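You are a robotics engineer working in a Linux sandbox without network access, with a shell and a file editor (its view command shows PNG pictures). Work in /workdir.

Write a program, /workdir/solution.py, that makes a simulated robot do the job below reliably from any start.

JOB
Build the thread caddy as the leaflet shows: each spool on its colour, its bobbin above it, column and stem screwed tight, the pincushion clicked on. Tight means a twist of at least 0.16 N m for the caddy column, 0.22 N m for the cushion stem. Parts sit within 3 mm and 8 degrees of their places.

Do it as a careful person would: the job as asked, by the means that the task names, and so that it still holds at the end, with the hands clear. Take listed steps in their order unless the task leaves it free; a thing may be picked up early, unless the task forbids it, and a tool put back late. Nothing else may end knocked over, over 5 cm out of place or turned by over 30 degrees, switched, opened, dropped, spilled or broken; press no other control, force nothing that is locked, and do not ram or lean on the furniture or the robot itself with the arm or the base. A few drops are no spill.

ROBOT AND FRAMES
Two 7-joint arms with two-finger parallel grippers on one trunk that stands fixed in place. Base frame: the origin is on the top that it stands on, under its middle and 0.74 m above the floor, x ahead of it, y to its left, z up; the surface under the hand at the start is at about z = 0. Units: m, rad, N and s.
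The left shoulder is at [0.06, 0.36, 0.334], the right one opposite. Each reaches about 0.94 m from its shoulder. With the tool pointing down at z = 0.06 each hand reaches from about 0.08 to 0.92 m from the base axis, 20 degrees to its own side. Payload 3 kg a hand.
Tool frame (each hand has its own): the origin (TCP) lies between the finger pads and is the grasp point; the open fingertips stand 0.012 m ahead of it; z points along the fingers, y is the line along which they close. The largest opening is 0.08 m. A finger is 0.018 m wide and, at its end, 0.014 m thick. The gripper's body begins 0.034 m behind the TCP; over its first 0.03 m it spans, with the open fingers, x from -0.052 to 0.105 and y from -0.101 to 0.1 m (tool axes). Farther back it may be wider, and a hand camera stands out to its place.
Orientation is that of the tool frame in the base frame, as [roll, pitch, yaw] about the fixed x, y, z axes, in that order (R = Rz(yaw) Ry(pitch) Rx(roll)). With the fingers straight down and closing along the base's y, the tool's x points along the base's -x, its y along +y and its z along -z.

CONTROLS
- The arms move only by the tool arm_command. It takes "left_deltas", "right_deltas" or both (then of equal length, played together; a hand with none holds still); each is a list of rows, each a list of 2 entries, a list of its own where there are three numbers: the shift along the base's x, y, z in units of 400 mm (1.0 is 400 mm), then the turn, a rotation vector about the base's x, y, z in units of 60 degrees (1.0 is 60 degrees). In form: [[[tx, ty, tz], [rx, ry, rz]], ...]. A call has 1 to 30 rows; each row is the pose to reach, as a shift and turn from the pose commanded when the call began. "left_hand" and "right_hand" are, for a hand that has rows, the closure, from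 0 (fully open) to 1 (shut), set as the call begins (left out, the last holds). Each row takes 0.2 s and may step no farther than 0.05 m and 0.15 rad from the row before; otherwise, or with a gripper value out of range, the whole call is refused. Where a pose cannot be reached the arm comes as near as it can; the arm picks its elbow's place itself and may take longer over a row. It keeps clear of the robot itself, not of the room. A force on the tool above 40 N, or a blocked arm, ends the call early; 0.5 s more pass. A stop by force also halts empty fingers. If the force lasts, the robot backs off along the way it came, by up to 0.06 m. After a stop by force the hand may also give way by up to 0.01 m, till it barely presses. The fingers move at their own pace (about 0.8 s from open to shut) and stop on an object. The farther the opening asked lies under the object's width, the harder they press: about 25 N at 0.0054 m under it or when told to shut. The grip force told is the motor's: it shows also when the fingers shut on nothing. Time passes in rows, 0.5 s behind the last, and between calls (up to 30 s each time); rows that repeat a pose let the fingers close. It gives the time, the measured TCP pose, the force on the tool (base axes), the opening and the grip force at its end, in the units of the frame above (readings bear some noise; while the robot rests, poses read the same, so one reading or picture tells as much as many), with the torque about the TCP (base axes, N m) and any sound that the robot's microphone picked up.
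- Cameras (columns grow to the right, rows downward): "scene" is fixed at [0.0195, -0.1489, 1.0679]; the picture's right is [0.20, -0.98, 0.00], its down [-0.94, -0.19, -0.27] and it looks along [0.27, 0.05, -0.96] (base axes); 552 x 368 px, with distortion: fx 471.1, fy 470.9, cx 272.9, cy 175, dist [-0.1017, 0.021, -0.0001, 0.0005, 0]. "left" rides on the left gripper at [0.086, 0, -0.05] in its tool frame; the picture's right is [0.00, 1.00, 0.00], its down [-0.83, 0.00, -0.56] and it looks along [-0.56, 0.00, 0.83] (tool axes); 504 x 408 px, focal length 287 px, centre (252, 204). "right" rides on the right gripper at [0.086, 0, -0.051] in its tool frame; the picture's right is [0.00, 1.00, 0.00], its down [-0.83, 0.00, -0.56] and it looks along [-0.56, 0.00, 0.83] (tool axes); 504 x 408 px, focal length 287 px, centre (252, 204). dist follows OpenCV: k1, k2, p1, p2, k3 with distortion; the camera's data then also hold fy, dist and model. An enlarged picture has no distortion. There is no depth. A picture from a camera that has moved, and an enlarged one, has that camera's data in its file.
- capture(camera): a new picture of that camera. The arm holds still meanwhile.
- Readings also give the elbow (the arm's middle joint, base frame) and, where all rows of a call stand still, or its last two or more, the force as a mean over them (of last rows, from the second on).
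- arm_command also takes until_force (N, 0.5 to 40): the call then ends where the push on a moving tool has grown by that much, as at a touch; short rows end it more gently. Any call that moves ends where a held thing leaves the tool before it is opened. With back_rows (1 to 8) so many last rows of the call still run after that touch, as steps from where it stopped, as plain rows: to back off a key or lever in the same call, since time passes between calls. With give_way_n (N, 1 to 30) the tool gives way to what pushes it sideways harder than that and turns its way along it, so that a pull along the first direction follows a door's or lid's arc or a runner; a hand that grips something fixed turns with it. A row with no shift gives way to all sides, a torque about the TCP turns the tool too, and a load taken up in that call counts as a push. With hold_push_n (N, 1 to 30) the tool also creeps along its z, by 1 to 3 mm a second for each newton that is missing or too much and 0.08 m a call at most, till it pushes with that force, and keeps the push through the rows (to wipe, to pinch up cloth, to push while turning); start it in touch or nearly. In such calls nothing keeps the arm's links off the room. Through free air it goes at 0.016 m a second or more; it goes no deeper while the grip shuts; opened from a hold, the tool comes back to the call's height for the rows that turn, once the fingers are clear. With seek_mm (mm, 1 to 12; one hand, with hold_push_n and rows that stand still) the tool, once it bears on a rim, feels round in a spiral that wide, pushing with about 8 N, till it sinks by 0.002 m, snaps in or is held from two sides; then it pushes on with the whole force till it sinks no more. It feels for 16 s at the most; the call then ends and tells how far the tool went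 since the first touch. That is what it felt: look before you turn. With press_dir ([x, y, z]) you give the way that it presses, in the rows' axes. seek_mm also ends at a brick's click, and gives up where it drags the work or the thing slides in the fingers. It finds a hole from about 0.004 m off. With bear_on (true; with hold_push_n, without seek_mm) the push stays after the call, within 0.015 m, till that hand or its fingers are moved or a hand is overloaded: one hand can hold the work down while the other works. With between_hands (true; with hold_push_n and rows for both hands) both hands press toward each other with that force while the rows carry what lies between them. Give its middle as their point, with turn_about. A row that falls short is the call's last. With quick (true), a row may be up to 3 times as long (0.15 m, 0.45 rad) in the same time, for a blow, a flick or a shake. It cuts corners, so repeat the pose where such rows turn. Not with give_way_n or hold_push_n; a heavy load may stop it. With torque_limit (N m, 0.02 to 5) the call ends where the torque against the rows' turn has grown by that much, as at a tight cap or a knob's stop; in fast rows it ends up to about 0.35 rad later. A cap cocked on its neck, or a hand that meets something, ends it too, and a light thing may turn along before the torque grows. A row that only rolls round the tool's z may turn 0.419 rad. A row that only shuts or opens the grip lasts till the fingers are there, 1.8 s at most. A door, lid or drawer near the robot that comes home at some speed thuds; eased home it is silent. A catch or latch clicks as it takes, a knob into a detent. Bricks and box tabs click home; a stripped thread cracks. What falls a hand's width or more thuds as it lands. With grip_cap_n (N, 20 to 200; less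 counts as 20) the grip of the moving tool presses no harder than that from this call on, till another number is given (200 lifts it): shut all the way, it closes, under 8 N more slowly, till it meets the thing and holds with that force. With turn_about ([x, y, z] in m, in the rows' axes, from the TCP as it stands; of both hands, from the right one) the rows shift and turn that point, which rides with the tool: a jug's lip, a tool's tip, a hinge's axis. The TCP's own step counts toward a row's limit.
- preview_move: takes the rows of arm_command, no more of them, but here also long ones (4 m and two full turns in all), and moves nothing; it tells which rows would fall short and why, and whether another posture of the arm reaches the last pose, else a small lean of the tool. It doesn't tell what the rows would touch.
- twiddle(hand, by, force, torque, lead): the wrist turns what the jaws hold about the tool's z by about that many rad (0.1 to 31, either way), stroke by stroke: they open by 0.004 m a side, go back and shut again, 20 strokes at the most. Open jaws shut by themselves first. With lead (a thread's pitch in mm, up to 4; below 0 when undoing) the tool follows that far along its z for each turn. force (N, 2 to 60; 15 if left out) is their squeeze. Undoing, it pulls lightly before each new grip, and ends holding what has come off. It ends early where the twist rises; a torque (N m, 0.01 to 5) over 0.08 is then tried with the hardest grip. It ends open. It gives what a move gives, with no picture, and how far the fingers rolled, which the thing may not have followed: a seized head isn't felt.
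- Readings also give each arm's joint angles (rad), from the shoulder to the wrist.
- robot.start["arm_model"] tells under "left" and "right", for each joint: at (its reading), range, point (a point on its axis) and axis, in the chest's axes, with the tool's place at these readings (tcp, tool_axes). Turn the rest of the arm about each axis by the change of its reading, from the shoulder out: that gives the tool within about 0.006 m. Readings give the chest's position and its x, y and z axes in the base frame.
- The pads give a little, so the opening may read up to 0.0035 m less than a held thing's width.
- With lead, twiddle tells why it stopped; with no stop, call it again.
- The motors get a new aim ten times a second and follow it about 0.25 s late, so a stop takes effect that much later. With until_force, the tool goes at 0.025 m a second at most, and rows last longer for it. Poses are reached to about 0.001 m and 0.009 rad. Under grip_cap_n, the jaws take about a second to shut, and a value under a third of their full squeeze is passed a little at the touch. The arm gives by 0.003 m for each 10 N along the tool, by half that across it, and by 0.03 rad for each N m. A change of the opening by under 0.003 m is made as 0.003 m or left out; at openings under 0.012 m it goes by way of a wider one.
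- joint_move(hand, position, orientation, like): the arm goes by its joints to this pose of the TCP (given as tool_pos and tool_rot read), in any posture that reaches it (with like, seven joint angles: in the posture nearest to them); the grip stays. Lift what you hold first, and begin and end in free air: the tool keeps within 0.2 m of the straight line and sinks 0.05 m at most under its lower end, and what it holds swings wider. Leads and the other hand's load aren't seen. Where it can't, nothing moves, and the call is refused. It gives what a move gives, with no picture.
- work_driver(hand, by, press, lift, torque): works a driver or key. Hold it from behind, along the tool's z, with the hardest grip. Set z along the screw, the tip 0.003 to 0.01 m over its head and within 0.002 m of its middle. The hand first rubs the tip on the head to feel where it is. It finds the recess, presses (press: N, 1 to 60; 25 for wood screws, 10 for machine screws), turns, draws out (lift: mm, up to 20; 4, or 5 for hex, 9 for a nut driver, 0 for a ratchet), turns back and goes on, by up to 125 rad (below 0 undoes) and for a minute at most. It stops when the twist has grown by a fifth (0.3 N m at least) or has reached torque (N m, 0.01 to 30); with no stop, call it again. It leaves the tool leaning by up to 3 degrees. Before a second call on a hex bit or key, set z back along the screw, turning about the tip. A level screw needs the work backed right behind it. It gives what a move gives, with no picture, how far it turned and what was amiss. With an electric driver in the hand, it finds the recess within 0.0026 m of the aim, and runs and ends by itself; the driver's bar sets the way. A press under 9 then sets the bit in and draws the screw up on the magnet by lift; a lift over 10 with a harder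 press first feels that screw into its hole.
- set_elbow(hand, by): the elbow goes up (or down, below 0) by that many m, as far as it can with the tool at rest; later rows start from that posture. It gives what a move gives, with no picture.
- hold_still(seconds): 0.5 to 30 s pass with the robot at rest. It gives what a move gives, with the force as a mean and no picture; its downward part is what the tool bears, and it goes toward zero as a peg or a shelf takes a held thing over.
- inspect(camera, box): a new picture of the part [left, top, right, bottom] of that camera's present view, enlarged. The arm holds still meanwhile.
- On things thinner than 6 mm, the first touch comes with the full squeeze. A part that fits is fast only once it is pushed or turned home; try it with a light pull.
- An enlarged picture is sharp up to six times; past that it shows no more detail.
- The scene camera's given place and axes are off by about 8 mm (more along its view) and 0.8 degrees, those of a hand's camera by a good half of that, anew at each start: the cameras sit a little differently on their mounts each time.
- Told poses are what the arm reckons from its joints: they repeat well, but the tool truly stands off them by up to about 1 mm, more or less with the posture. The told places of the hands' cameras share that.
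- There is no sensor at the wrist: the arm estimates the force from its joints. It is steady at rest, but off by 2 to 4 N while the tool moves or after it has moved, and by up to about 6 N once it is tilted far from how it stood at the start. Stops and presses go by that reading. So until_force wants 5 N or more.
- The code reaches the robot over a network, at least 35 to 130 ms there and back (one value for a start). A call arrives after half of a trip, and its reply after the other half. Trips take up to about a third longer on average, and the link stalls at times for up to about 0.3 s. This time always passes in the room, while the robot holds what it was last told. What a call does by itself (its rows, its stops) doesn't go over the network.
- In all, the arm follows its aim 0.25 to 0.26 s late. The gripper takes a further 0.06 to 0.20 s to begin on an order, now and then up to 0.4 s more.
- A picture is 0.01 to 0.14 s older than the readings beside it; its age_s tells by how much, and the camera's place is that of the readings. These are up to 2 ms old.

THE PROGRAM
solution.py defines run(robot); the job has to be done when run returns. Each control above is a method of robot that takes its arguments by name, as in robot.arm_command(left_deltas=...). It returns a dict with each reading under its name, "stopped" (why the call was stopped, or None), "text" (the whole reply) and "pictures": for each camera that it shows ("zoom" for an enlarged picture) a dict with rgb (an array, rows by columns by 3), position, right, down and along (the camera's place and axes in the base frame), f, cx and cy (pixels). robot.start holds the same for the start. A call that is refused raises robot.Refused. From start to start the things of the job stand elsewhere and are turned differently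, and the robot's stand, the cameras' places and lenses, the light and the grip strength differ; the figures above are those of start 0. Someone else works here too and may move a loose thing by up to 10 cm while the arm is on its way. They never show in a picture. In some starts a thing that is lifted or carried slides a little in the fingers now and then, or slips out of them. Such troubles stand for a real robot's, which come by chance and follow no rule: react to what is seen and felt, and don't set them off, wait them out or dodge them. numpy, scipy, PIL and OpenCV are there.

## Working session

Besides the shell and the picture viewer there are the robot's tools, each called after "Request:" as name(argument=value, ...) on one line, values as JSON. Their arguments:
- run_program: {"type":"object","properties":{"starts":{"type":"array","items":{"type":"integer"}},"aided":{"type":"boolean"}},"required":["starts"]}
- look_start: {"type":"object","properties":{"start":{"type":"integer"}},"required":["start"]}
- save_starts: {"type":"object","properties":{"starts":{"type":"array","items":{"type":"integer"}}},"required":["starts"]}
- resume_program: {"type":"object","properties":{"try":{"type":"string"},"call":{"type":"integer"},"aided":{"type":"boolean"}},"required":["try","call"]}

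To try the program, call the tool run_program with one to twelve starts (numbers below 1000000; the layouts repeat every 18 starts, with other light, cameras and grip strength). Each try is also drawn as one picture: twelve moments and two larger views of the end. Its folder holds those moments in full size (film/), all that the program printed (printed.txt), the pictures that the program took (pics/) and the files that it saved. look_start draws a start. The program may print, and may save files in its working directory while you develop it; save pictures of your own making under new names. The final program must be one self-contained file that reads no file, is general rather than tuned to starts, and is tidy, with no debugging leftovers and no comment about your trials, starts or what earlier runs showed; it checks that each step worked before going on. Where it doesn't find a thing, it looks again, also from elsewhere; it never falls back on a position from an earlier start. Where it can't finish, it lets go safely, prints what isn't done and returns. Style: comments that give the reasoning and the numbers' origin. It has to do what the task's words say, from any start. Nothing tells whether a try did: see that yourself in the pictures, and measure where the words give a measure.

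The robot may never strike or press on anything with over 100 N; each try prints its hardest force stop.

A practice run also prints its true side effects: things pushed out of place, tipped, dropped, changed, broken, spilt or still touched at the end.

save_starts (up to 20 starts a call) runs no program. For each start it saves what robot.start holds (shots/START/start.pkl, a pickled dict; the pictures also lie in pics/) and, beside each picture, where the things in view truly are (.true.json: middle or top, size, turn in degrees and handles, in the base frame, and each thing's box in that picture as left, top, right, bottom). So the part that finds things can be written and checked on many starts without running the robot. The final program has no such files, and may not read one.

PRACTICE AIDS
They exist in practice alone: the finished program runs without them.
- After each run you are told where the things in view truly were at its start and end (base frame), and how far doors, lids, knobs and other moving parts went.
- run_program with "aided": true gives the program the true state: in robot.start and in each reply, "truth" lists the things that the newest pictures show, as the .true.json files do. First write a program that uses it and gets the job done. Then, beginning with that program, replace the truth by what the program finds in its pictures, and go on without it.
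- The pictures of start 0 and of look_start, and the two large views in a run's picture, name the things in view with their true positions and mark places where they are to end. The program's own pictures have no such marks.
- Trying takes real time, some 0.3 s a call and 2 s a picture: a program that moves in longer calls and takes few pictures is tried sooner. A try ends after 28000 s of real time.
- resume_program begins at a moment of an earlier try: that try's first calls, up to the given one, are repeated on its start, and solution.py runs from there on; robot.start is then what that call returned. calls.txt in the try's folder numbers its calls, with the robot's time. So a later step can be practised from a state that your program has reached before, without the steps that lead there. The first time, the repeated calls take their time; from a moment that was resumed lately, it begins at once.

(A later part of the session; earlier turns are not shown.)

```bash
cd /workdir; awk '/====  pink spool/,/====  purple spool/' runs/027_start40/log.txt | grep -v " joint  \|shot \|^     [a-z]" | cut -c1-200 | head -150
```

```text
====  pink spool
  wall 2923 cpu 150
  PLAN pink spool ('pink spool', 'r 0.53 hd   40 p -0.25 d0', 'r 1.16 hd   67 p -0.25 d0', 'None') 0.6s
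  c580 t1072 r arm_c {'right_hand': 0.5125} -> [252.6 252.2 254.6] gap 38.9 F[-0.5  0.2 -0.2] g0  
  LOCATE 0.80 pink spool [527.1 12.4 0.3 | ax -0.0 0.0 | yaw 80.0]
  c586 t1080 r arm_c {'until_force': 7} -> [527.1  12.8  75.6] gap 38.9 F[-0.9  1.6  1.1] g0  
  FEEL left 0.3
  LOCATE 0.78 pink spool [527.1 12.5 0.5 | ax -0.0 0.0 | yaw 80.0]
  c588 t1081 r arm_c  -> [527.2  12.5  67.3] gap 38.9 F[-0.9  0.6  1.3] g0  
  c589 t1082 r arm_c {'until_force': 7} -> [527.4  12.6  45.6] gap 38.9 F[-0.2  2.2  0.3] g0  
  FEEL left 0.1
  c590 t1084 r arm_c {'right_hand': 1.0} -> [527.4  12.6  45.6] gap 28.1 F[-0.4  2.2  0.7] g31  
  c591 t1085 r arm_c  -> [527.   12.2 124.2] gap 0.0 F[ 0.3 -0.1  0.8] g25  stopped in row 4 (right hand): the held thing left the tool; the commanded pose is now the measured one
  SETBACK in advance : the right arm was stopped: stopped in row 4 (right hand): the held thing left the tool; the commanded pose is now the measured one (last agreement 0.78)
  RECOVER
  c592 t1086 l hold_ {'seconds': 1.0} -> [247.3 790.1 712.9] gap 30.4 F[-1.6  0.2 -0.3] g0  
  ANCHOR 0.73 [251.4 252.3 110.4 | ax 0.0 0.0 | yaw 8.1]
  NOT ON PIN 0.13
  RECOGNISE spool [ -4.6  464.53  14.5 ] lean 90 -> None last 0.06 1.8s
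  RECOGNISE spool [135.75 428.5   14.5 ] lean 90 -> None last 0.05 2.0s
  RECOGNISE spool [318.72 527.01  29.  ] lean 0 -> None last 0.11 1.1s
  RECOGNISE spool [217.24 -38.86  29.  ] lean 0 -> None last 0.19 0.9s
  RECOGNISE spool [271.05 137.54  14.5 ] lean 90 -> None last 0.22 2.4s
  RECOGNISE spool [276.67 -63.55  29.  ] lean 0 -> None last 0.01 0.9s
  RECOGNISE spool [514.74   6.37  25.  ] lean 0 -> None last 0.04 0.9s
  RECOGNISE spool [527.15 -32.88  25.  ] lean 0 -> None last 0.16 0.9s
  MISSING ['pink spool']
  SETBACK in advance : the pink spool is not to be found (last agreement 0.16)
  RECOVER
  c718 t1319 l hold_ {'seconds': 1.0} -> [246.1 790.4 712.7] gap 30.4 F[-0.4 -0.3 -0.4] g0  
  ANCHOR 0.74 [251.4 252.2 110.5 | ax 0.0 0.0 | yaw 8.2]
  NOT ON PIN 0.12
  RECOGNISE spool [132.04 430.06  14.5 ] lean 90 -> None last 0.17 1.9s
  RECOGNISE spool [221.66 -34.65  29.  ] lean 0 -> None last 0.17 0.8s
  RECOGNISE spool [241.74 133.49  14.5 ] lean 90 -> None last 0.27 2.3s
  RECOGNISE spool [319.1 526.5  29. ] lean 0 -> None last 0.12 1.0s
  RECOGNISE spool [264.28 137.02  14.5 ] lean 90 -> None last 0.21 2.5s
  RECOGNISE spool [514.65   7.04  25.  ] lean 0 -> None last 0.10 0.9s
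  RECOGNISE spool [527.07 -33.51  25.  ] lean 0 -> None last 0.15 0.9s
  MISSING ['pink spool']
  SETBACK in advance : the pink spool is not to be found (last agreement 0.15)
  RECOVER
  c840 t1550 l hold_ {'seconds': 1.0} -> [246.6 790.9 712.7] gap 30.4 F[-1.1  1.   0.9] g0  
  ANCHOR 0.72 [251.7 251.9 110.3 | ax 0.0 0.0 | yaw 8.2]
  NOT ON PIN 0.11
  RECOGNISE spool [130.87 431.52  14.5 ] lean 90 -> None last 0.11 1.9s
  RECOGNISE spool [375.45 493.49  18.5 ] lean 90 -> None last 0.16 1.7s
  RECOGNISE spool [220.9 -34.   29. ] lean 0 -> None last 0.07 0.9s
  RECOGNISE spool [319.77 527.62  29.  ] lean 0 -> None last 0.11 1.0s
  RECOGNISE spool [269.69 137.23  14.5 ] lean 90 -> None last 0.22 2.5s
  RECOGNISE spool [276.59 -63.39  29.  ] lean 0 -> None last -0.00 1.0s
  RECOGNISE spool [516.41   5.75  25.  ] lean 0 -> None last 0.14 0.9s
  RECOGNISE spool [552.76 -25.47  14.5 ] lean 90 -> (array([556.73, -26.28,  15.76]), 'lean 90 brg 130', '0.71') last 0.71 1.6s
  MISSING []
  PLAN pink spool ('pink spool', 'l 0.80 hd  -50 p -0.50 d0', 'l 2.99 hd -122 p 1.07 d0', 'None') 7.2s
  c972 t1812 l arm_c {'left_hand': 0.5125} -> [246.  790.8 712.9] gap 39.3 F[-1.8 -1.  -0.9] g0  
  LOCATE 0.81 pink spool [539.9 -6.6 14.5 | ax 36.9 -43.8 | yaw 121.8]
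  c978 t1823 l arm_c {'until_force': 7} -> [556.2 -25.5  53.6] gap 39.3 F[-1.9  1.3 -0.6] g0  
  FEEL left -0.2
  LOCATE 0.83 pink spool [540.2 -6.7 14.9 | ax 36.9 -43.9 | yaw 121.8]
  c980 t1824 l arm_c  -> [555.8 -26.2  46.8] gap 39.3 F[-2.   0.3  0.7] g0  
  c981 t1825 l arm_c  -> [556.8 -25.8  45.5] gap 39.3 F[-1.9 -0.9 -0.2] g0  
  c982 t1827 l arm_c {'until_force': 7} -> [556.7 -25.6  18. ] gap 39.3 F[-1.3  0.1  0. ] g0  
  FEEL left -0.2
  c983 t1828 l arm_c {'left_hand': 1.0} -> [556.7 -25.6  18. ] gap 27.6 F[-1.2  0.2  0. ] g31  
  c984 t1829 l arm_c  -> [556.8 -25.7 107.4] gap 27.6 F[-0.2  1.4 -1. ] g31  
  HOLD 0.84 [20.12 -0.18 15.27 | sw -61.4 side 0.1]
  DEST None l 2.99 hd -122 p 1.07 d0
  HOLD 0.87 [21.30 0.30 15.84 | sw -61.5 side 0.1]
  LOOKOUT [-10.    17.32   0.  ]
  c992 t1838 l arm_c  -> [259.6 314.8 239.9] gap 27.6 F[ 3.4  3.  -2.6] g31  
  HOLD 0.90 [21.27 0.52 16.15 | sw -61.6 side 0.1]
  ANCHOR 0.74 [251.8 252.3 110.5 | ax 0.0 0.0 | yaw 8.3]
  c995 t1840 l arm_c  -> [270.  297.7 240.3] gap 27.6 F[ 2.1  4.5 -2. ] g31  
  c997 t1841 l arm_c  -> [269.9 298.  218. ] gap 27.6 F[ 0.6  4.2 -0.8] g31  
  c998 t1843 l arm_c {'until_force': 7} -> [269.9 297.9 209.4] gap 27.6 F[ 2.5  4.  -1.2] g31  
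  FEEL left 0.5
  c999 t1846 l arm_c {'until_force': 7} -> [270.1 297.9 147. ] gap 27.6 F[ 2.4  3.7 -1.2] g31  
  FEEL left 0.1
  c1000 t1847 l arm_c {'left_hand': 0.5125} -> [270.1 297.9 147. ] gap 39.6 F[ 2.3  3.7 -0.9] g0  
  c1001 t1848 l arm_c  -> [269.4 298.  215.4] gap 39.6 F[ 2.6  4.2 -3.4] g0  
  LOOKOUT [80.  0.  0.]
  c1002 t1850 l arm_c  -> [350.2 297.4 215.3] gap 39.6 F[ 0.7  4.  -2.9] g0  
  SEAT 0.77 [-0.44  0.28 -0.08] [268.4 294.1 120.5 | ax 0.0 0.0 | yaw 8.3]
  c1004 t1852 l arm_c  -> [349.6 297.9 268.7] gap 39.6 F[ 2.7  2.7 -3.3] g0  
====  purple spool
```

```bash
cd /workdir; cat src/20_view.py src/30_find.py; cat dev/r1.py dev/t.py dev/show.py
```

```text
# ---------------------------------------------------------------- measuring in pictures

class View:
    """A picture with the camera's pose, corrected by the hand's calibrated mount."""

    def __init__(self, picture, hand, tool, gap, mount):
        self.rgb, self.hand, self.tool, self.gap = picture["rgb"], hand, tool, gap
        self.f = picture["f"]
        self.centre = np.array([picture["cx"], picture["cy"]]) - 0.5  # pixel i is centred on i + 0.5
        self.size = np.array(self.rgb.shape[1::-1])
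        axes = Rotation.from_matrix(np.c_[picture["right"], picture["down"], picture["along"]]).as_matrix()
        self.told = Pose(picture["position"], axes)
        self.set_mount(mount)
        # On a log scale an edge is as strong in shade as in the light.
        self.log = cv2.GaussianBlur(np.log(self.rgb.astype(np.float32) + 25), (0, 0), 1.0)
        self._field = None

    def set_mount(self, mount):
        self.camera = self.told * Pose(mount[:3], turn(mount[3:]))
        self.eye = self.camera.p

    def project(self, points):
        q = self.camera.local(points)
        return self.centre + self.f * q[..., :2] / np.maximum(q[..., 2:], 1e-3)

    def ray(self, pixel):
        q = (np.asarray(pixel, float) - self.centre) / self.f
        return unit(np.concatenate([q, np.ones_like(q[..., :1])], -1) @ self.camera.R.T)

    def on_level(self, pixel, z):
        ray = self.ray(pixel)
        return self.eye + ray * (z - self.eye[2]) / np.minimum(ray[..., 2:], -1e-3)

    def pixel_size(self, points):
        return np.maximum(self.camera.local(points)[..., 2], 1e-3) / self.f

    def shows(self, points, others=()):
        """Which points lie in the picture and are covered by neither a finger nor one of the others."""
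        pixel = self.project(points)
        seen = np.all((pixel > 4) & (pixel < self.size - 5), -1) & (self.camera.local(points)[..., 2] > 0.02)
        eye = self.tool.local(self.eye)
        ray = self.tool.local(points) - eye + 1e-9
        for low, high in finger_boxes(self.gap):
            a, b = (low - 1.5 * MM - eye) / ray, (high + 1.5 * MM - eye) / ray
            enter, leave = np.minimum(a, b).max(-1), np.maximum(a, b).min(-1)
            seen &= (enter > leave) | (enter > 1)
        for other in others:
            seen[seen] = ~other.hides(points[seen], self.eye, other.pose, 0.8 * MM)
        return seen

    def colours(self, points):
        return sample(self.rgb, self.project(points)).astype(float)

    @property
    def field(self):
        if self._field is None:
            self._field = edge_field(self.log)
        return self._field


def sample(image, pixels):
    """Bilinear samples at an array of pixel places (column, row) of any shape."""
    flat = np.asarray(pixels, np.float32).reshape(-1, 2)
    width = int(np.sqrt(len(flat))) + 1  # remap takes no more than 32767 rows or columns
    rows = np.pad(flat, ((0, width - len(flat) % width), (0, 0))).reshape(-1, width, 2)
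    out = cv2.remap(image, rows, None, cv2.INTER_LINEAR, borderMode=cv2.BORDER_REPLICATE)
    return out.reshape(-1, *image.shape[2:])[:len(flat)].reshape(*np.shape(pixels)[:-1], *image.shape[2:])


def edge_field(log):
    """Each pixel's edge direction as a doubled angle, of length 1 at a clear edge
    and 0 on a plain face. Texture averages out in it and contrast does not count."""
    gx, gy = (cv2.Sobel(log, -1, *order, ksize=3, scale=1 / 8) for order in ((1, 0), (0, 1)))
    xx, xy, yy = dot(gx, gx), dot(gx, gy), dot(gy, gy)
    return np.dstack([xx - yy, 2 * xy]) / (xx + yy + 0.025 ** 2)[..., None]


def doubled(normals):
    return np.stack([normals[..., 0] ** 2 - normals[..., 1] ** 2, 2 * normals[..., 0] * normals[..., 1]], -1)


def outline(view, part, pose, others=()):
    """The part's edges that the view shows: points in the part, pixels, normals in the picture."""
    step = max(1.0 * MM, 3 * view.pixel_size(pose.p))
    points, tangents = part.edges(pose, view.eye, step)
    seen = view.shows(pose(points), others)
    points, tangents = points[seen], tangents[seen]
    pixels = view.project(pose(points))
    along = unit(view.project(pose(points + 0.1 * MM * tangents)) - pixels)
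    return points, pixels, along[:, ::-1] * [1, -1]


def agreement(view, part, pose, others=()):
    """How well the picture's edges bear out this pose: near 0 by chance, 0.5 to 0.9 if right."""
    _, pixels, normals = outline(view, part, pose, others)
    return dot(sample(view.field, pixels), doubled(normals)).mean() if len(pixels) >= 12 else 0.0


def evidence(view, part, pose, shifts, others):
    """For each shift of the pose, the agreement above chance summed along the outline.
    Unlike the mean, it does not favour a pose that hides its faint edges."""
    points, pixels, normals = outline(view, part, pose, others)
    once = np.unique(np.round(pixels / 4), axis=0, return_index=True)[1]
    pixels = view.project(pose(points[once]) + shifts[:, None])
    return (dot(sample(view.field, pixels), doubled(normals[once])) - 0.2).sum(1)


def match(view, part, pose, window, others=()):
    """For each model point the nearest clear edge along its normal, within the window (m)."""
    points, pixels, normals = outline(view, part, pose, others)
    if not len(points):
        return points, pixels, normals
    reach = max(2.0, window / view.pixel_size(pose(points.mean(0))))
    offsets = np.arange(-np.ceil(reach) - 1, np.ceil(reach) + 1.1, 0.5)
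    across = pixels[:, None] + offsets[:, None] * normals[:, None]
    along = normals[:, None, ::-1] * [1, -1]
    profile = sum(sample(view.log, across + k * along) for k in (-1, 0, 1)) / 3
    slope = norm(profile[:, 2:] - profile[:, :-2])
    before, here, after = slope[:, :-2], slope[:, 1:-1], slope[:, 2:]
    offsets = offsets[2:-2]
    merit = (here >= before) * (here > after) * here / (here + 0.04) * np.exp(-0.7 * (offsets / reach) ** 2)
    row, best = np.arange(len(points)), merit.argmax(1)
    a, b, c = before[row, best], here[row, best], after[row, best]
    found = offsets[best] + 0.25 * (a - c) / np.minimum(a - 2 * b + c, -1e-9)
    good = merit[row, best] > 0.22
    return points[good], (pixels + found[:, None] * normals)[good], normals[good]


def misses(view, pose, matches):
    """Distances (m) between the model's edges and the picture's."""
    points, pixels, normals = matches
    return dot(view.project(pose(points)) - pixels, normals) * view.pixel_size(pose(points))


def fit(views, part, guess, spread, others=(), prior=None, axes=np.eye(3), window=1.5 * MM):
    """Refines a pose until the model's edges lie on the pictures'. spread gives,
    in the given axes, how far each shift and turn may be expected from prior."""
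    prior = prior or guess
    scale = np.kron(np.eye(2), axes) * np.asarray(spread)
    pose = guess
    for width in np.geomspace(window, 0.4 * MM, 5):
        found = [match(v, part, pose, width, others) for v in views]
        count = sum(len(m[0]) for m in found)
        if count < 10:
            break
        for _ in range(3):
            error = np.concatenate([misses(v, pose, m) for v, m in zip(views, found)])
            slopes = np.array([np.concatenate([misses(v, pose.nudged(1e-5 * e), m) for v, m in zip(views, found)])
                               - error for e in np.eye(6)]).T / 1e-5
            # Neighbouring points err alike, so all together count as 30 of 0.1 mm each.
            weight = 30 / count / (0.1 * MM) ** 2 / (1 + (error / (0.3 * width)) ** 2) ** 2
            off, J = prior.way_to(pose), slopes @ scale
            normal = J.T @ (weight[:, None] * J) + np.eye(6)
            pose = prior.nudged(scale @ np.linalg.solve(normal, J.T @ (weight * (slopes @ off - error))))
    return pose


def measure(view, part, expected, guesses, shifts, spread, others=(), axes=np.eye(3)):
    """The pose that the picture bears out best. Edges lie so close together that a fit can
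    lock on the wrong ones, so it starts from the likeliest of all guesses and shifts."""
    rated = []
    for guess in guesses:
        merits = evidence(view, part, guess, shifts, others)
        rated.append((merits.max(), guess.shifted(shifts[merits.argmax()])))
    starts = [expected, *(pose for _, pose in sorted(rated, key=lambda r: -r[0])[:4])]
    poses = [fit([view], part, start, spread, others, expected, axes, 0.8 * MM) for start in starts]
    merits = [evidence(view, part, pose, np.zeros((1, 3)), others)[0] for pose in poses]
    merits[0] *= 1.04  # in a close call, nothing has moved
    return poses[np.argmax(merits)]


def lattice(reach, *steps):
    """All shifts that are whole numbers of these step vectors, each out to the reach."""
    counts = [np.arange(-(reach // norm(step)), reach // norm(step) + 1) for step in steps]
    return np.stack(np.meshgrid(*counts), -1).reshape(-1, len(steps)) @ np.array(steps)


# ---------------------------------------------------------------- finding things

def search(view, part, rests, count):
    """Hints (score, pose) where the part may rest in one of these attitudes. The
    picture is laid flat on the level of the part's top outline, where that outline
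    has the same shape everywhere, and is correlated with it."""
    level = rests[0](part.middle if rests[0].lies else part.face * Z)[2]
    height = view.eye[2] - level
    size = max(0.5 * MM, 0.9 * height / view.f, part.radius / 45)
    corners = view.on_level(CORNERS[:4, 1:] * view.size, level)[:, :2]
    low = np.maximum(corners.min(0), view.eye[:2] - 1.4 * height)
    shape = ((np.minimum(corners.max(0), view.eye[:2] + 1.4 * height) - low) / size).astype(int)
    if shape.min() < 8:
        return []
    lens = np.array([[view.f, 0, view.centre[0]], [0, view.f, view.centre[1]], [0, 0, 1]])
    warp = lens @ view.camera.R.T @ np.c_[size * X, size * Y, np.r_[low, level] - view.eye]
    smooth = cv2.GaussianBlur(view.log, (0, 0), max(0.1, 0.5 * size * view.f / height - 0.4))
    flat = cv2.warpPerspective(smooth, warp, tuple(shape), flags=cv2.INTER_LINEAR | cv2.WARP_INVERSE_MAP,
                               borderValue=(np.nan,) * 3)
    field, scores = np.nan_to_num(edge_field(flat)), []
    for rest in rests:
        points, tangents = part.edges(rest, 10 * Z, size / 2)
        on_level = np.abs(rest(points)[:, 2] - level) < 3.5 * MM
        points, tangents = rest(points[on_level])[:, :2], unit((tangents[on_level] @ rest.R.T)[:, :2])
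        n = int(np.abs(points).max() / size) + 2
        cell = np.round(points / size).astype(int) + n
        stencil = np.zeros((2 * n + 1, 2 * n + 1, 2), np.float32)
        np.add.at(stencil, (cell[:, 1], cell[:, 0]), -doubled(tangents) / len(points))
        scores.append(cv2.matchTemplate(np.pad(field, ((n, n), (n, n), (0, 0))), stencil, cv2.TM_CCORR))
    best, which = np.max(scores, 0), np.argmax(scores, 0)
    apart = np.ones((int(part.radius / size) | 1,) * 2)
    peaks = np.argwhere((best == cv2.dilate(best, apart)) & (best > 0.2))
    peaks = peaks[np.argsort(-best[tuple(peaks.T)])[:count]]
    return [(best[i, j], rests[which[i, j]].shifted(np.r_[low + size * np.array([j, i]), 0])) for i, j in peaks]


def support(views, part, pose, others):
    """The agreement of the better half of the views that show enough of the part."""
    scores = np.array([agreement(v, part, pose, others) for v in views])
    scores = np.sort(scores[scores != 0])[::-1]
    return scores[:len(scores) // 2 + 1].mean() if len(scores) else 0.0


def confirm(views, part, pose, others):
    """Refines a rough pose in all the views that show it; gives its support and the pose."""
    showing = [v for v in views if v.shows(pose(part.middle)[None])[0]]
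    near = [o for o in others if norm(o.pose.p - pose.p) < 0.2]
    pose = fit(showing, part, pose, [4 * MM, 4 * MM, 2 * MM, 0, 0, 0.15], near, window=3 * MM)
    return support(showing, part, pose, near), pose


def find(views, part, rests, others, count=1, possible=lambda point: True):
    """The best borne-out poses (support, pose) of things of this shape, at possible places clear of the others."""
    clusters = []
    for score, pose in sorted((h for v in views for h in search(v, part, rests, 2 * count + 4)), key=lambda h: -h[0]):
        if possible(pose(part.middle)) and not any(o.covers(pose(part.middle)) for o in others):
            near = [c for c in clusters if norm(c[1](part.middle) - pose(part.middle)) < part.radius / 2]
            if near:
                near[0][0] += score
            else:
                clusters.append([score, pose])
    found = []
    for _, pose in sorted(clusters, key=lambda c: -c[0])[:count + 5]:
        found.append(confirm(views, part, pose, others))
    found.sort(key=lambda f: -f[0])
    middles = [pose(part.middle) for _, pose in found]
    return [f for i, f in enumerate(found) if all(norm(middles[i] - m) > part.radius for m in middles[:i])][:count]


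def upright(yaws=(0,), z=0.002):
    return [Pose(z * Z, spin(Z, yaw)) for yaw in yaws]


def standing(part):
    return upright(np.radians(np.arange(0, 120, 8)) if part.keyed else (0,))


def fallen(part):
    """The ways in which it can lie on its side. It rests on its two widest
    rings, so the stem's cap lifts its axis by 8 degrees."""
    if part.kind in ("tier", "cushion"):
        return []
    slope, yaws = (0.14 if part.kind == "stem" else 0.0), np.radians(np.arange(0, 180 if part.colour else 360, 10))
    poses = [Pose(0 * Z, spin(Z, yaw) @ spin(Y, np.pi / 2 - slope)) for yaw in yaws]
    return [resting(part, pose.shifted(-pose(part.middle)), 0.002) for pose in poses]


def resting(part, pose, level):
    return pose.shifted((level - pose(part.skin)[:, 2].min()) * Z)


def tint(views, points, normals, others=()):
    """The median colour at points of a surface, from the views that face them
    well enough, scaled so that brightness drops out."""
    rgb = [np.zeros((0, 3))]
    for view in views:
        facing = points[dot(unit(view.eye - points), normals) > 0.3]
        rgb.append(view.colours(facing[view.shows(facing, others)]))
    rgb = np.vstack(rgb)
    return np.median(rgb / (rgb.max(1, keepdims=True) + 1), 0) if len(rgb) else np.full(3, np.nan)


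def thread_tint(views, part, pose, others):
    """A bobbin's ends have its colour; a spool shows it only on its side."""
    if part.kind == "bobbin":
        points = np.vstack([circle(6.7 * MM, h) for h in (0, part.length)])
        normals = np.repeat([-Z, Z], len(points) // 2, 0)
    else:
        points = np.vstack([circle(14 * MM, h * MM) for h in (16, 22, 28, 34)])
        normals = unit(points * [1, 1, 0])
    return tint(views, pose(points), normals @ pose.R.T, others)


def unlike(tints, colours):
    """A table of how unlike each tint is to each colour. Sheen whitens a thread
    by its angle to the camera, so the hue counts for more than the saturation."""
    def code(rgb):
        chroma = np.asarray(rgb) @ np.array([[1, 0], [-0.5, 0.866], [-0.5, -0.866]])
        return np.c_[unit(chroma), norm(chroma)]
    return np.nan_to_num(norm(code(tints)[:, None] - code([TINTS[c] for c in colours])) ** 2, nan=1.0)


def by_dots(views, pose, pegs):
    """A base or tier fits its outline at several turns; the dots' colours tell the right one."""
    tints = [tint(views, pose(at + circle(8 * MM, 0)), Z) for at in pegs.values()]
    misfit = [np.trace(unlike(np.roll(tints, -k, 0), pegs)) for k in range(len(pegs))]
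    return pose * Pose(0 * Z, spin(Z, 2 * np.pi * np.argmin(misfit) / len(pegs)))


def calibrate(views, base):
    """The error of a hand camera's mount, from its pictures of the base: the shift
    and turn for which they all show the base in one place. Also gives that place."""
    sightings = []
    for view in views:
        for score, pose in search(view, base, [Pose(0 * Z, base.pose.R)], 1):
            if score > 0.45 and norm(pose.p - base.pose.p) < 0.04:
                pose = fit([view], base, pose, [0.01, 0.01, 0.01, 0.02, 0.02, 0.05], window=3 * MM)
                if agreement(view, base, pose) > 0.55:
                    sightings.append((view, match(view, base, pose, 0.5 * MM)))

    def errors(x):
        # A view is good to a thousandth of its distance; the task gives the mounts' errors as 5 mm and 0.5 degrees.
        pose = base.pose.nudged(np.r_[x[6:9], 0, 0, x[9]])
        for view, _ in sightings:
            view.set_mount(x[:6])
        seen = [misses(view, pose, m) * np.sqrt(6 / len(m[0])) / (0.001 * norm(view.told.p - base.pose.p))
                for view, m in sightings]
        return np.concatenate([*seen, x[:3] / (5 * MM), x[3:6] / 0.009, [pose.p[2] / (0.5 * MM)]])

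    x = least_squares(errors, np.zeros(10), x_scale=1e-3).x
    for view in views:
        view.set_mount(x[:6])
    return x[:6], base.pose.nudged(np.r_[x[6:9], 0, 0, x[9]])


from s12 import *
from show import load1
def restore(run,st,i):
    s=load1(run,st,i); sc,arms=world(st)
    N={p.name:p for p in (sc.base,*sc.parts)}
    for p in N.values():
        p.pose=None
        if p.name in s['scene']:
            x,R,f=s['scene'][p.name]; p.pose=Pose(x,Rotation.from_matrix(R).as_matrix()); p.fitted=f
    arms[0].readings.update(s['read']); a=arms[HANDS.index(s['cam'])]
    for b in arms: b.aim=b.tool
    if s['load']: a.load=N[s['load'][0]]; a.hold=Pose(*s['load'][1:])
    return sc,arms,a
if __name__=='__main__':
  for i,spot in ((184,Pose((.4146,.1809,0))),(55,None),(85,None)):
    sc,arms,a=restore(15,22,i)
    sp,way=destination(a,spot,a.load); print(i,desc(way),'q',a.q,'goal',way.above)
    space=Space(a,a.other.q); print(' rooms',space.room(a.q,a.boxes(),sc.safe_level)*1000,space.room(way.above,a.boxes(),sc.safe_level)*1000)
    t=time.time()
    try: r=a.free_route(way.above); print(' route',len(r),np.array(r))
    except Setback as e: print(e)
    print(time.time()-t)
import glob,sys
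exec(''.join(open(f).read() for f in sorted(glob.glob('/workdir/src/[0-8]*.py'))))
from v import *
np.set_printoptions(precision=2,suppress=True,linewidth=170)
CAL3={'right':np.r_[np.array([3,-2.1,7])*MM,np.radians([.64,-.28,-.1])],'left':np.r_[np.array([-2.9,.7,-2.1])*MM,np.radians([-.1,-.17,.35])]}
def mkview(s,mount=None):
    h=s['cam']; r=s['read']
    tool=Pose(r[h+'_tool_pos'],Rotation.from_euler('xyz',r[h+'_tool_rot']).as_matrix())
    return View(s,h,tool,r[h+'_finger_gap'],CAL3[h] if mount is None else mount)
def draw(view,items,others=(),k=1):
    im=cv2.resize(view.rgb,None,fx=k,fy=k,interpolation=cv2.INTER_CUBIC)
    for part,pose,*col in items:
        _,px,_=outline(view,part,pose,[o for o in others if o is not part])
        for p in (px+0.5)*k-0.5: cv2.circle(im,tuple(np.round(p*16).astype(int)),10,col[0] if col else (0,255,255),-1,cv2.LINE_AA,4)
    return im
from t import *
# python3 show.py RUN START idx,idx,.. [cols] [scale] : pictures with the program's beliefs drawn in
def parts_of(s):
    out=[]
    for n,(p,R,f) in s['scene'].items():
        w=n.split(); out.append(Part(w[-1],w[0] if len(w)>1 else None).at(Pose(p,R)))
    return out
def view_of(s): return mkview(s,s['mount'])
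def load1(run,st,i): return pickle.load(open(glob.glob(f'/workdir/runs/{int(run):03d}_start{st}')[0]+'/shot%03d.pkl'%i,'rb'))
if __name__=='__main__':
    ims=[]; idx=eval(sys.argv[3]); 
    for i in idx:
        s=load1(sys.argv[1],sys.argv[2],i); v=view_of(s); ps=parts_of(s)
        items=[(p,p.pose) for p in ps]
        if s['load']:
            w=s['load'][0].split(); L=Part(w[-1]).at(v.tool*Pose(*s['load'][1:])); items.append((L,L.pose,(255,0,255))); ps.append(L)
        ims.append(v.rgb if len(sys.argv)>6 else draw(v,items,ps))
    grid(ims,int(sys.argv[4]) if len(sys.argv)>4 else 3,scale=float(sys.argv[5]) if len(sys.argv)>5 else 1,labels=list(idx))
```

```bash
cd /workdir; awk '/====  pink spool/,/====  purple spool/' runs/027_start40/log.txt | grep  "shot \|RECO" | cut -c1-70 | tr '\n' ' ' | sed 's/  */ /g' | fold -w 220; cat dev/s20.py
```

```text
 shot 121 f 894 shot 122 f 600 RECOVER shot 123 f 287 shot 124 f 287 shot 125 f 287 shot 126 f 287 shot 127 f 287 shot 128 f 287 shot 129 f 287 shot 130 f 287 shot 131 f 908 shot 132 f 1137 shot 133 f 1662 RECOGNISE spoo
l [ -4.6 464.53 14.5 ] lean 90 -> None last 0.06 1.8 shot 134 f 1625 RECOGNISE spool [135.75 428.5 14.5 ] lean 90 -> None last 0.05 2.0 shot 135 f 287 shot 136 f 287 shot 137 f 287 shot 138 f 287 shot 139 f 287 shot 140 
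f 287 shot 141 f 874 RECOGNISE spool [318.72 527.01 29. ] lean 0 -> None last 0.11 1.1s shot 142 f 933 RECOGNISE spool [217.24 -38.86 29. ] lean 0 -> None last 0.19 0.9s shot 143 f 976 RECOGNISE spool [271.05 137.54 14.5
 ] lean 90 -> None last 0.22 2.4 shot 144 f 287 shot 145 f 287 shot 146 f 287 shot 147 f 287 shot 148 f 287 shot 149 f 287 shot 150 f 287 shot 151 f 976 RECOGNISE spool [276.67 -63.55 29. ] lean 0 -> None last 0.01 0.9s 
shot 152 f 984 RECOGNISE spool [514.74 6.37 25. ] lean 0 -> None last 0.04 0.9s shot 153 f 287 shot 154 f 287 shot 155 f 287 shot 156 f 287 shot 157 f 287 shot 158 f 287 shot 159 f 984 RECOGNISE spool [527.15 -32.88 25. 
] lean 0 -> None last 0.16 0.9s RECOVER shot 160 f 287 shot 161 f 287 shot 162 f 287 shot 163 f 287 shot 164 f 287 shot 165 f 287 shot 166 f 287 shot 167 f 287 shot 168 f 908 shot 169 f 1137 shot 170 f 1722 RECOGNISE spo
ol [132.04 430.06 14.5 ] lean 90 -> None last 0.17 1.9 shot 171 f 287 shot 172 f 287 shot 173 f 287 shot 174 f 287 shot 175 f 287 shot 176 f 287 shot 177 f 976 RECOGNISE spool [221.66 -34.65 29. ] lean 0 -> None last 0.1
7 0.8s shot 178 f 908 RECOGNISE spool [241.74 133.49 14.5 ] lean 90 -> None last 0.27 2.3 shot 179 f 874 RECOGNISE spool [319.1 526.5 29. ] lean 0 -> None last 0.12 1.0s shot 180 f 968 RECOGNISE spool [264.28 137.02 14.5
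 ] lean 90 -> None last 0.21 2.5 shot 181 f 287 shot 182 f 287 shot 183 f 287 shot 184 f 287 shot 185 f 287 shot 186 f 287 shot 187 f 287 shot 188 f 976 RECOGNISE spool [514.65 7.04 25. ] lean 0 -> None last 0.10 0.9s sh
ot 189 f 287 shot 190 f 287 shot 191 f 287 shot 192 f 287 shot 193 f 287 shot 194 f 287 shot 195 f 984 RECOGNISE spool [527.07 -33.51 25. ] lean 0 -> None last 0.15 0.9s RECOVER shot 196 f 287 shot 197 f 287 shot 198 f 2
87 shot 199 f 287 shot 200 f 287 shot 201 f 287 shot 202 f 287 shot 203 f 287 shot 204 f 910 shot 205 f 1139 shot 206 f 1722 RECOGNISE spool [130.87 431.52 14.5 ] lean 90 -> None last 0.11 1.9 shot 207 f 915 RECOGNISE sp
ool [375.45 493.49 18.5 ] lean 90 -> None last 0.16 1.7 shot 208 f 287 shot 209 f 287 shot 210 f 287 shot 211 f 287 shot 212 f 287 shot 213 f 287 shot 214 f 984 RECOGNISE spool [220.9 -34. 29. ] lean 0 -> None last 0.07 
0.9s shot 215 f 877 RECOGNISE spool [319.77 527.62 29. ] lean 0 -> None last 0.11 1.0s shot 216 f 971 RECOGNISE spool [269.69 137.23 14.5 ] lean 90 -> None last 0.22 2.5 shot 217 f 287 shot 218 f 287 shot 219 f 287 shot 
220 f 287 shot 221 f 287 shot 222 f 287 shot 223 f 287 shot 224 f 976 RECOGNISE spool [276.59 -63.39 29. ] lean 0 -> None last -0.00 1.0 shot 225 f 984 RECOGNISE spool [516.41 5.75 25. ] lean 0 -> None last 0.14 0.9s sho
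t 226 f 287 shot 227 f 287 shot 228 f 287 shot 229 f 287 shot 230 f 287 shot 231 f 287 shot 232 f 1071 RECOGNISE spool [552.76 -25.47 14.5 ] lean 90 -> (array([556.73, -2 shot 233 f 781 shot 234 f 563 shot 235 f 409 shot
 236 f 413 shot 237 f 412 shot 238 f 306 shot 239 f 520 from s12 import *
for st in map(int,sys.argv[1:]):
    sc,arms=world(st); out=[]
    for a in arms:
        for h in np.radians([180,90,0,-90]):
            q=viewpoint(a,sc.base.pose([0.04*Z]),0.24,h+np.radians([0,-30,30])); out.append('-' if q is None else '%.1f'%a.chain.strain(q))
        prev=PARKED
        for place,heading,pitch in STATIONS[a.hand]:
            P=a.chain.postures(Pose(place,hand_axes(heading,pitch))); q=P[a.chain.strain(P).argmin()]
            a.readings[a.hand+'_joint angles']=prev; out.append(len(a.free_route(q))); prev=q
        a.readings[a.hand+'_joint angles']=PARKED; out.append('|')
    print(st,*out,[p.name for p in sc.parts if p.pose and not sc.in_the_open(p.pose.p)])
```

```bash
cd /workdir/dev; OMP_NUM_THREADS=1 python show.py 27 40 "[123,124,125,126,127,128,129,130,152]" 3 1 raw; cat s12.py; cat ../src/00_head.py ../src/10_shapes.py
```

```text
from s5 import *
import os
class FakeRobot:
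    def __init__(s,st): s.start=pickle.load(open(f'/workdir/shots/{st%18}/start.pkl','rb'))
def world(st):
    rb=FakeRobot(st); rd=dict(rb.start)
    sc=Scene(); arms=[Arm(rb,h,rd,sc) for h in HANDS]; arms[0].other,arms[1].other=arms[1],arms[0]
    for h in HANDS: rd[h+'_joint angles']=PARKED
    st_files=sorted(glob.glob(f'/workdir/runs/*_start{st}/state.pkl'))
    if st_files and not os.path.exists(f'../tmp/scene{st}.pkl'):
        D=pickle.load(open(st_files[-1],'rb')); d=([D['parts'][p.name][:2] if p.name in D['parts'] else None for p in (sc.base,*sc.parts)],D['trays'])
    else:
      try: d=pickle.load(open(f'../tmp/scene{st}.pkl','rb'))
      except FileNotFoundError:
        S,V,B,out=prep(st); sc.base.pose=B.pose; sc.find_surroundings(V); sc.find_parts(V)
        d=([(p.pose.p,p.pose.R) if p.pose else None for p in (sc.base,*sc.parts)],[(t.pose.p,t.pose.R) for t in sc.trays],sc.fixed); pickle.dump(d,open(f'../tmp/scene{st}.pkl','wb'))
    for p,x in zip((sc.base,*sc.parts),d[0]): p.pose=x and Pose(*x)
    sc.trays=[Part('tray').at(Pose(*x)) for x in d[1]]
    if len(sc.trays)==2: sc.fixed=np.vstack([POST,as_balls(sc.base.pose(COUNTER_ROOM),.15),as_balls(sc.trays[0].pose(LEAFLET_ROOM),3*MM),as_balls(sc.trays[1].pose(CLOTH_ROOM),3*MM)])
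    sc.table=sc.base.pose
    return sc,arms
def desc(w): 
    return f"{w.arm.hand[0]} {w.cost:.2f} hd {np.degrees(bearing(-w.tool.R[:,0])):4.0f} p {np.arcsin(-w.tool.R[2,0]):.2f} d{w.drop*1000:.0f}"
if __name__=='__main__':
  for st in map(int,sys.argv[1:]):
    sc,arms=world(st); print('START',st,sc.base.pose.p,len(sc.trays),len(sc.balls())); t0=time.time()
    for part in sc.parts:
        t=time.time(); line=f'{part.name:14}'; hard=False
        if part.pose is not None:
            line+=f'{part.pose.p[:2]}'
            for k in range(6):
                T=plan(arms,part)
                if T is None: line+=' FAIL'; hard=True; break
                hard|=T.cost>4 or T.spot is not None
                line+=f' | {T.part.name if T.part is not part else ""} {desc(T.take)} > {desc(T.put)}'
                if T.spot is None: break
                line+=f' to {T.spot.p[:2]}'; T.part.pose=T.spot
        else: line+=' MISSING'; hard=True
        if hard or os.environ.get('ALL'): print(line,f'{time.time()-t:.1f}s',flush=True)
        part.pose=part.home; part.fitted=True
    print('total %.0fs'%(time.time()-t0),flush=True)
"""Builds the thread caddy in the leaflet's order: column, five spools, their
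bobbins, tier, stem, three spools, their bobbins, pincushion.

All parts are turned shapes, so one tool measures them all: the edges of a
part's model are fitted to an enlarged picture of a hand camera. A held part and
the pin that it goes on are measured by the same camera from the same place, so
the errors of the camera's mount and of the arm's reckoning cancel.
"""
import copy
import itertools
from contextlib import contextmanager, suppress
from dataclasses import dataclass, replace

import cv2
import numpy as np
from scipy.optimize import least_squares, linear_sum_assignment
from scipy.spatial.distance import cdist
from scipy.spatial.transform import Rotation

MM = 0.001
X, Y, Z = np.eye(3)
CORNERS = np.array(list(itertools.product((0, 1), repeat=3)))
HANDS = ("left", "right")


class Setback(Exception):
    """A step did not work out; the table is looked over and the step planned anew."""


class Detour(Setback):
    """A setback that disturbed nothing, so that planning anew is enough."""


# ---------------------------------------------------------------- geometry

def spin(axis, angle):
    """Rotation matrix about a unit axis; one for each angle if given many."""
    k = np.array([[0, -axis[2], axis[1]], [axis[2], 0, -axis[0]], [-axis[1], axis[0], 0]])
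    a = np.asarray(angle, float)[..., None, None]
    return np.eye(3) + np.sin(a) * k + (1 - np.cos(a)) * (k @ k)


def turn(vector):
    return Rotation.from_rotvec(vector).as_matrix()


def rotvec(matrix):
    return Rotation.from_matrix(matrix).as_rotvec()


def apply(matrix, vector):
    return (matrix @ np.asarray(vector)[..., None])[..., 0]


def flip(matrix):
    return np.swapaxes(matrix, -1, -2)


def dot(a, b):
    return np.einsum("...i,...i->...", a, b)


def norm(v):
    return np.sqrt(dot(v, v))


def unit(v):
    return v / np.maximum(norm(v), 1e-12)[..., None]


def wrap(angle):
    return (angle + np.pi) % (2 * np.pi) - np.pi


def bearing(v):
    return np.arctan2(v[1], v[0])


def toward(angle):
    return np.array([np.cos(angle), np.sin(angle), 0.0])


def at_height(point, z):
    return np.array([point[0], point[1], z])


def shortest_turn(a, b):
    """The least rotation that takes unit vector a to unit vector b."""
    axis = np.cross(a, b)
    if norm(axis) < 1e-9:
        axis = np.cross(a, X if abs(a[0]) < 0.9 else Y)
    return spin(unit(axis), np.arccos(np.clip(a @ b, -1, 1)))


class Pose:
    """A place p and axes R (columns); a * b is b as seen from a's parent frame."""

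    def __init__(self, p, R=None):
        self.p = np.array(p, float)
        self.R = np.eye(3) if R is None else np.array(R, float)

    def __mul__(self, other):
        return Pose(self.p + self.R @ other.p, self.R @ other.R)

    def __call__(self, points):
        return np.asarray(points) @ self.R.T + self.p

    def inverse(self):
        return Pose(-self.R.T @ self.p, self.R.T)

    def local(self, points):
        return (np.asarray(points) - self.p) @ self.R

    def shifted(self, by):
        return Pose(self.p + by, self.R)

    def nudged(self, six):
        """Shifted and turned about its own origin, in the parent's axes."""
        return Pose(self.p + six[:3], turn(six[3:]) @ self.R)

    def way_to(self, other):
        """The shift and turn that nudge it into the other pose."""
        return np.r_[other.p - self.p, rotvec(other.R @ self.R.T)]

    @property
    def axis(self):
        return self.R[:, 2]

    @property
    def lean(self):
        return np.arccos(np.clip(self.R[2, 2], -1, 1))

    @property
    def lies(self):
        return abs(self.R[2, 2]) < 0.9


def hand_axes(heading, pitch=0.0):
    """Fingers down, the hand camera facing the heading; a positive pitch tips
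    the fingers that way too, which lowers the camera."""
    return spin(Z, heading) @ spin(Y, np.pi - pitch)


# ---------------------------------------------------------------- the parts

class Solid:
    """A turned piece. The profile is (radius, height) in mm from the bottom up;
    rings are its sharp edges and colour borders; `at` is its axis in the part."""

    def __init__(self, profile, rings=(), at=(0, 0, 0)):
        self.r, self.h = np.array(profile, float).T * MM
        self.at = np.array(at, float)
        # Other corners of the profile show only where they form the outline.
        closed = np.array([(0, profile[0][1]), *profile, (0, profile[-1][1])], float)
        faces = np.diff(closed, axis=0)[:, ::-1] * [1, -1]
        self.circles = [(np.array(ring) * MM, None) for ring in rings] + [
            (np.array(corner) * MM, faces[i:i + 2]) for i, corner in enumerate(profile) if i and corner not in rings]

    def moved(self, to):
        twin = copy.copy(self)
        twin.at = to
        return twin

    def edges(self, eye, step):
        """Points and tangents of its rings and of its outline as seen from eye."""
        eye = eye - self.at
        points, tangents = [], []
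        for (r, h), faces in self.circles:
            a = np.linspace(0, 2 * np.pi, max(12, int(2 * np.pi * r / step)), endpoint=False)
            if faces is not None:
                facing = faces @ np.array([eye[0] * np.cos(a) + eye[1] * np.sin(a) - r, eye[2] - h + 0 * a])
                a = a[facing[0] * facing[1] < 0]
            points.append(np.c_[r * np.cos(a), r * np.sin(a), h + 0 * a])
            tangents.append(np.c_[-np.sin(a), np.cos(a), 0 * a])
        for r0, h0, r1, h1 in zip(self.r, self.h, self.r[1:], self.h[1:]):
            if h1 - h0 < 2 * MM:
                continue
            # A cone's outline lies where its normal is square to the line of sight.
            cosine = (r0 + (r1 - r0) / (h1 - h0) * (eye[2] - h0)) / max(norm(eye[:2]), 1e-6)
            if abs(cosine) < 1:
                n = max(1, int(np.hypot(h1 - h0, r1 - r0) / step))
                for a in bearing(eye) + np.arccos(cosine) * np.array([-1, 1]):
                    line = (r1 - r0) * toward(a) + (h1 - h0) * Z
                    points.append(r0 * toward(a) + h0 * Z + np.outer((np.arange(n) + 0.5) / n, line))
                    tangents.append(np.tile(unit(line), (n, 1)))
        return np.vstack(points) + self.at, np.vstack(tangents)

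    def hides(self, points, eye, grow):
        """Which points it covers from eye. A line of sight can enter it only
        next to a profile height or where it passes closest to the axis."""
        points = points - self.at
        ray = eye - self.at - points
        rise = np.where(np.abs(ray[:, 2:]) < 1e-6, 1e-6, ray[:, 2:])
        levels = np.r_[self.h - 0.2 * MM, self.h + 0.2 * MM]
        closest = -dot(points[:, :2], ray[:, :2]) / np.maximum(dot(ray[:, :2], ray[:, :2]), 1e-12)
        t = np.clip(np.c_[(levels - points[:, 2:]) / rise, closest], 0.002, 1)
        q = points[:, None] + t[..., None] * ray[:, None]
        inside = norm(q[..., :2]) < np.interp(q[..., 2], self.h, self.r) + grow
        return np.any(inside & (q[..., 2] > self.h[0] + 0.1 * MM) & (q[..., 2] < self.h[-1] - 0.1 * MM), 1)

    def skin(self, step):
        """Points all over its surface."""
        r, h = np.r_[0, self.r, 0], np.r_[self.h[0], self.h, self.h[-1]]
        profile = np.vstack([np.linspace(a, b, int(norm(b - a) / step) + 1, endpoint=False)
                             for a, b in zip(np.c_[r, h], np.c_[r, h][1:])])
        return np.vstack([circle(r, h, int(2 * np.pi * r / step) + 1) for r, h in profile]) + self.at


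class Rim:
    """A tray's rim, 270 by 250 mm, 12 mm high and 4 mm wide."""
    half, h = np.array([0.135, 0.125]), np.array([0.0, 0.012])
    r = half

    def sides(self, step, inset, end):
        points, tangents = [], []
        for axis, sign in itertools.product((0, 1), (-1, 1)):
            along = np.arange(end - self.half[1 - axis], self.half[1 - axis] - end, step)
            points.append(np.outer(along, np.eye(3)[1 - axis]) + sign * (self.half[axis] - inset) * np.eye(3)[axis])
            tangents.append(np.tile(np.eye(3)[1 - axis], (len(along), 1)))
        return np.vstack(points) + self.h[1] * Z, np.vstack(tangents)

    def edges(self, eye, step):
        return self.sides(step, 0, 0.015)

    def hides(self, points, eye, grow):
        return np.zeros(len(points), bool)

    def skin(self, step):
        """3 mm lower than it is, for the fingertips may rest on it to take a bobbin out of a corner."""
        return np.vstack([self.sides(step, inset, 0)[0] for inset in (0, 4 * MM)]) - 3 * MM * Z


def circle(radius, height, n=16):
    a = np.linspace(0, 2 * np.pi, n, endpoint=False)
    return np.c_[radius * np.cos(a), radius * np.sin(a), np.full(n, height)]


def peg(at):
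    return Solid([(2.5, 0), (2.5, 66), (1.3, 68)], [(12.5, 0)], at)


def peg_circle(colours, radius, z):
    """The pegs go round anticlockwise in this order, the first at the part's -x."""
    return {c: radius * toward(np.pi + 2 * np.pi * i / len(colours)) + z * Z for i, c in enumerate(colours)}


# Sizes were measured by triangulation with calibrated hand cameras. The order
# of the colours is the leaflet's, and so is blue above red.
BASE_TOP, COLUMN_TOP, TIER_TOP, HUB_TOP, CUSHION_SEAT = 0.022, 0.088, 0.010, 0.026, 0.0795
PEG_LENGTH, SPOOL_LENGTH = 0.068, 0.050
LOWER = peg_circle(("red", "orange", "yellow", "green", "teal"), 0.053, BASE_TOP)
UPPER = peg_circle(("blue", "purple", "pink"), 0.045, TIER_TOP)
COLOURS = (*LOWER, *UPPER)

SHAPES = {
    "spool": [Solid([(14.5, 0), (14.5, 3), (12.5, 5), (14, 6), (14, 44), (12.5, 45), (14.5, 47), (14.5, 50)],
                    [(3, 0), (14.5, 0), (14.5, 3), (14, 6), (14, 44), (14.5, 47), (14.5, 50), (3, 50)])],
    "bobbin": [Solid([(10.25, 0), (10.25, 1), (9.7, 1), (9.7, 10.7), (10.25, 10.7), (10.25, 11.7)],
                     [(3, 0), (10.25, 0), (10.25, 1), (10.25, 10.7), (10.25, 11.7), (3, 11.7)])],
    "column": [Solid([(15.5, 0), (15.5, 9), (11.7, 16), (13.4, 30), (13.4, 52), (11.7, 74), (15.2, 80),
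                      (15.2, 88), (3.9, 88), (3.9, 120), (2.6, 122)],
                     [(15.5, 0), (15.2, 80), (15.2, 88), (3.9, 88), (2.6, 122)])],
    "stem": [Solid([(14, 0), (14, 9), (10.5, 15), (12.3, 26), (12.3, 55), (10.7, 63), (24, 72), (24, 78),
                    (6, 78), (6, 84), (4.2, 86)], [(14, 0), (24, 72), (24, 78), (6, 78), (4.2, 86)])],
    "cushion": [Solid([(23, 0), (23, 9), (24.7, 16), (23.6, 23), (18.5, 30), (11.5, 33), (1, 34)],
                      [(23, 0), (23, 9)])],
    "tier": [Solid([(64, 0), (64, 8), (62, 10), (14, 10), (14, 26)], [(64, 0), (64, 8), (14, 26), (4.25, 26)]),
             *map(peg, UPPER.values())],
    "base": [Solid([(78, 0), (78, 12), (74, 15), (74, 20), (72, 22), (4, 22), (4, 30), (2.8, 31)],
                   [(78, 12), (74, 15), (72, 22), (2.8, 31)]), *map(peg, LOWER.values())],
    "tray": [Rim()],
}
# The height (mm) of the outline by which each is known from above.
FACES = {"spool": 50, "bobbin": 11.7, "column": 88, "stem": 78, "cushion": 16, "tier": 9, "base": 21, "tray": 12}
# Red, green and blue as the hand cameras see each colour, the strongest scaled to 1.
TINTS = {"red": (1, .40, .38), "orange": (1, .60, .34), "yellow": (1, .83, .35), "green": (.70, 1, .58),
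         "teal": (.52, 1, .94), "blue": (.55, .67, 1), "purple": (.88, .60, 1), "pink": (1, .66, .70)}


class Part:
    """A thing on the table. It belongs at `seat` on its anchor, over a pin that
    stands `pin` high above that seat."""

    def __init__(self, kind, colour=None, anchor=None, seat=None, pin=None):
        self.kind, self.colour, self.anchor, self.seat, self.pin = kind, colour, anchor, seat, pin
        self.name = f"{colour} {kind}" if colour else kind
        self.solids = SHAPES[kind]
        self.radius, self.length = self.solids[0].r.max(), self.solids[0].h[-1]
        self.face, self.middle = FACES[kind] * MM, self.length / 2 * Z
        self.skin = np.vstack([s.skin(5 * MM) for s in self.solids])
        self.pose = None  # middle of its underside, z along its axis; None while lost or held
        self.fitted = False

    @property
    def home(self):
        return self.anchor.pose * Pose(self.seat)

    @property
    def on_pin(self):
        return self.pose is not None and self.anchor.fitted and self.apart(self.pose, self.home) < 7 * MM

    @property
    def keyed(self):
        """Whether a turn about its own axis shows: it has pegs."""
        return len(self.solids) > 1

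    def rests_on(self, piece):
        return self is piece or (self.anchor is not None and self.anchor.rests_on(piece))

    def apart(self, a, b):
        """How far apart two of its poses are."""
        points = self.skin if self.keyed else np.outer((0, self.length), Z)
        return norm(a(points) - b(points)).max()

    def at(self, pose):
        twin = copy.copy(self)
        twin.pose = pose
        return twin

    def hides(self, points, eye, pose, grow):
        points, eye = pose.local(points), pose.local(eye)
        return np.any([s.hides(points, eye, grow) for s in self.solids], 0)

    def covers(self, point):
        """Whether the point lies over or under it."""
        ends = self.pose(np.outer(np.linspace(0, self.length, 9), Z))
        return norm((ends - point)[:, :2]).min() < self.radius

    def edges(self, pose, eye, step):
        """Its visible edge points and their tangents, in its own axes."""
        points, tangents = map(np.vstack, zip(*[s.edges(pose.local(eye), step) for s in self.solids]))
        seen = ~self.hides(pose(points), eye, pose, -0.15 * MM)
        return points[seen], tangents[seen]


def finger_boxes(gap):
    """The two fingers as boxes (low and high corner) in tool axes: pad, then the wider shank."""
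    boxes = []
    for y0, y1, z0, z1, x in ((0, 0.015, -0.008, 0.012, 0.009), (0.008, 0.027, -0.04, -0.007, 0.011)):
        for side in (-1, 1):
            low, high = sorted((side * (gap / 2 + y0), side * (gap / 2 + y1)))
            boxes.append(((-x, low, z0), (x, high, z1)))
    return np.array(boxes)
```

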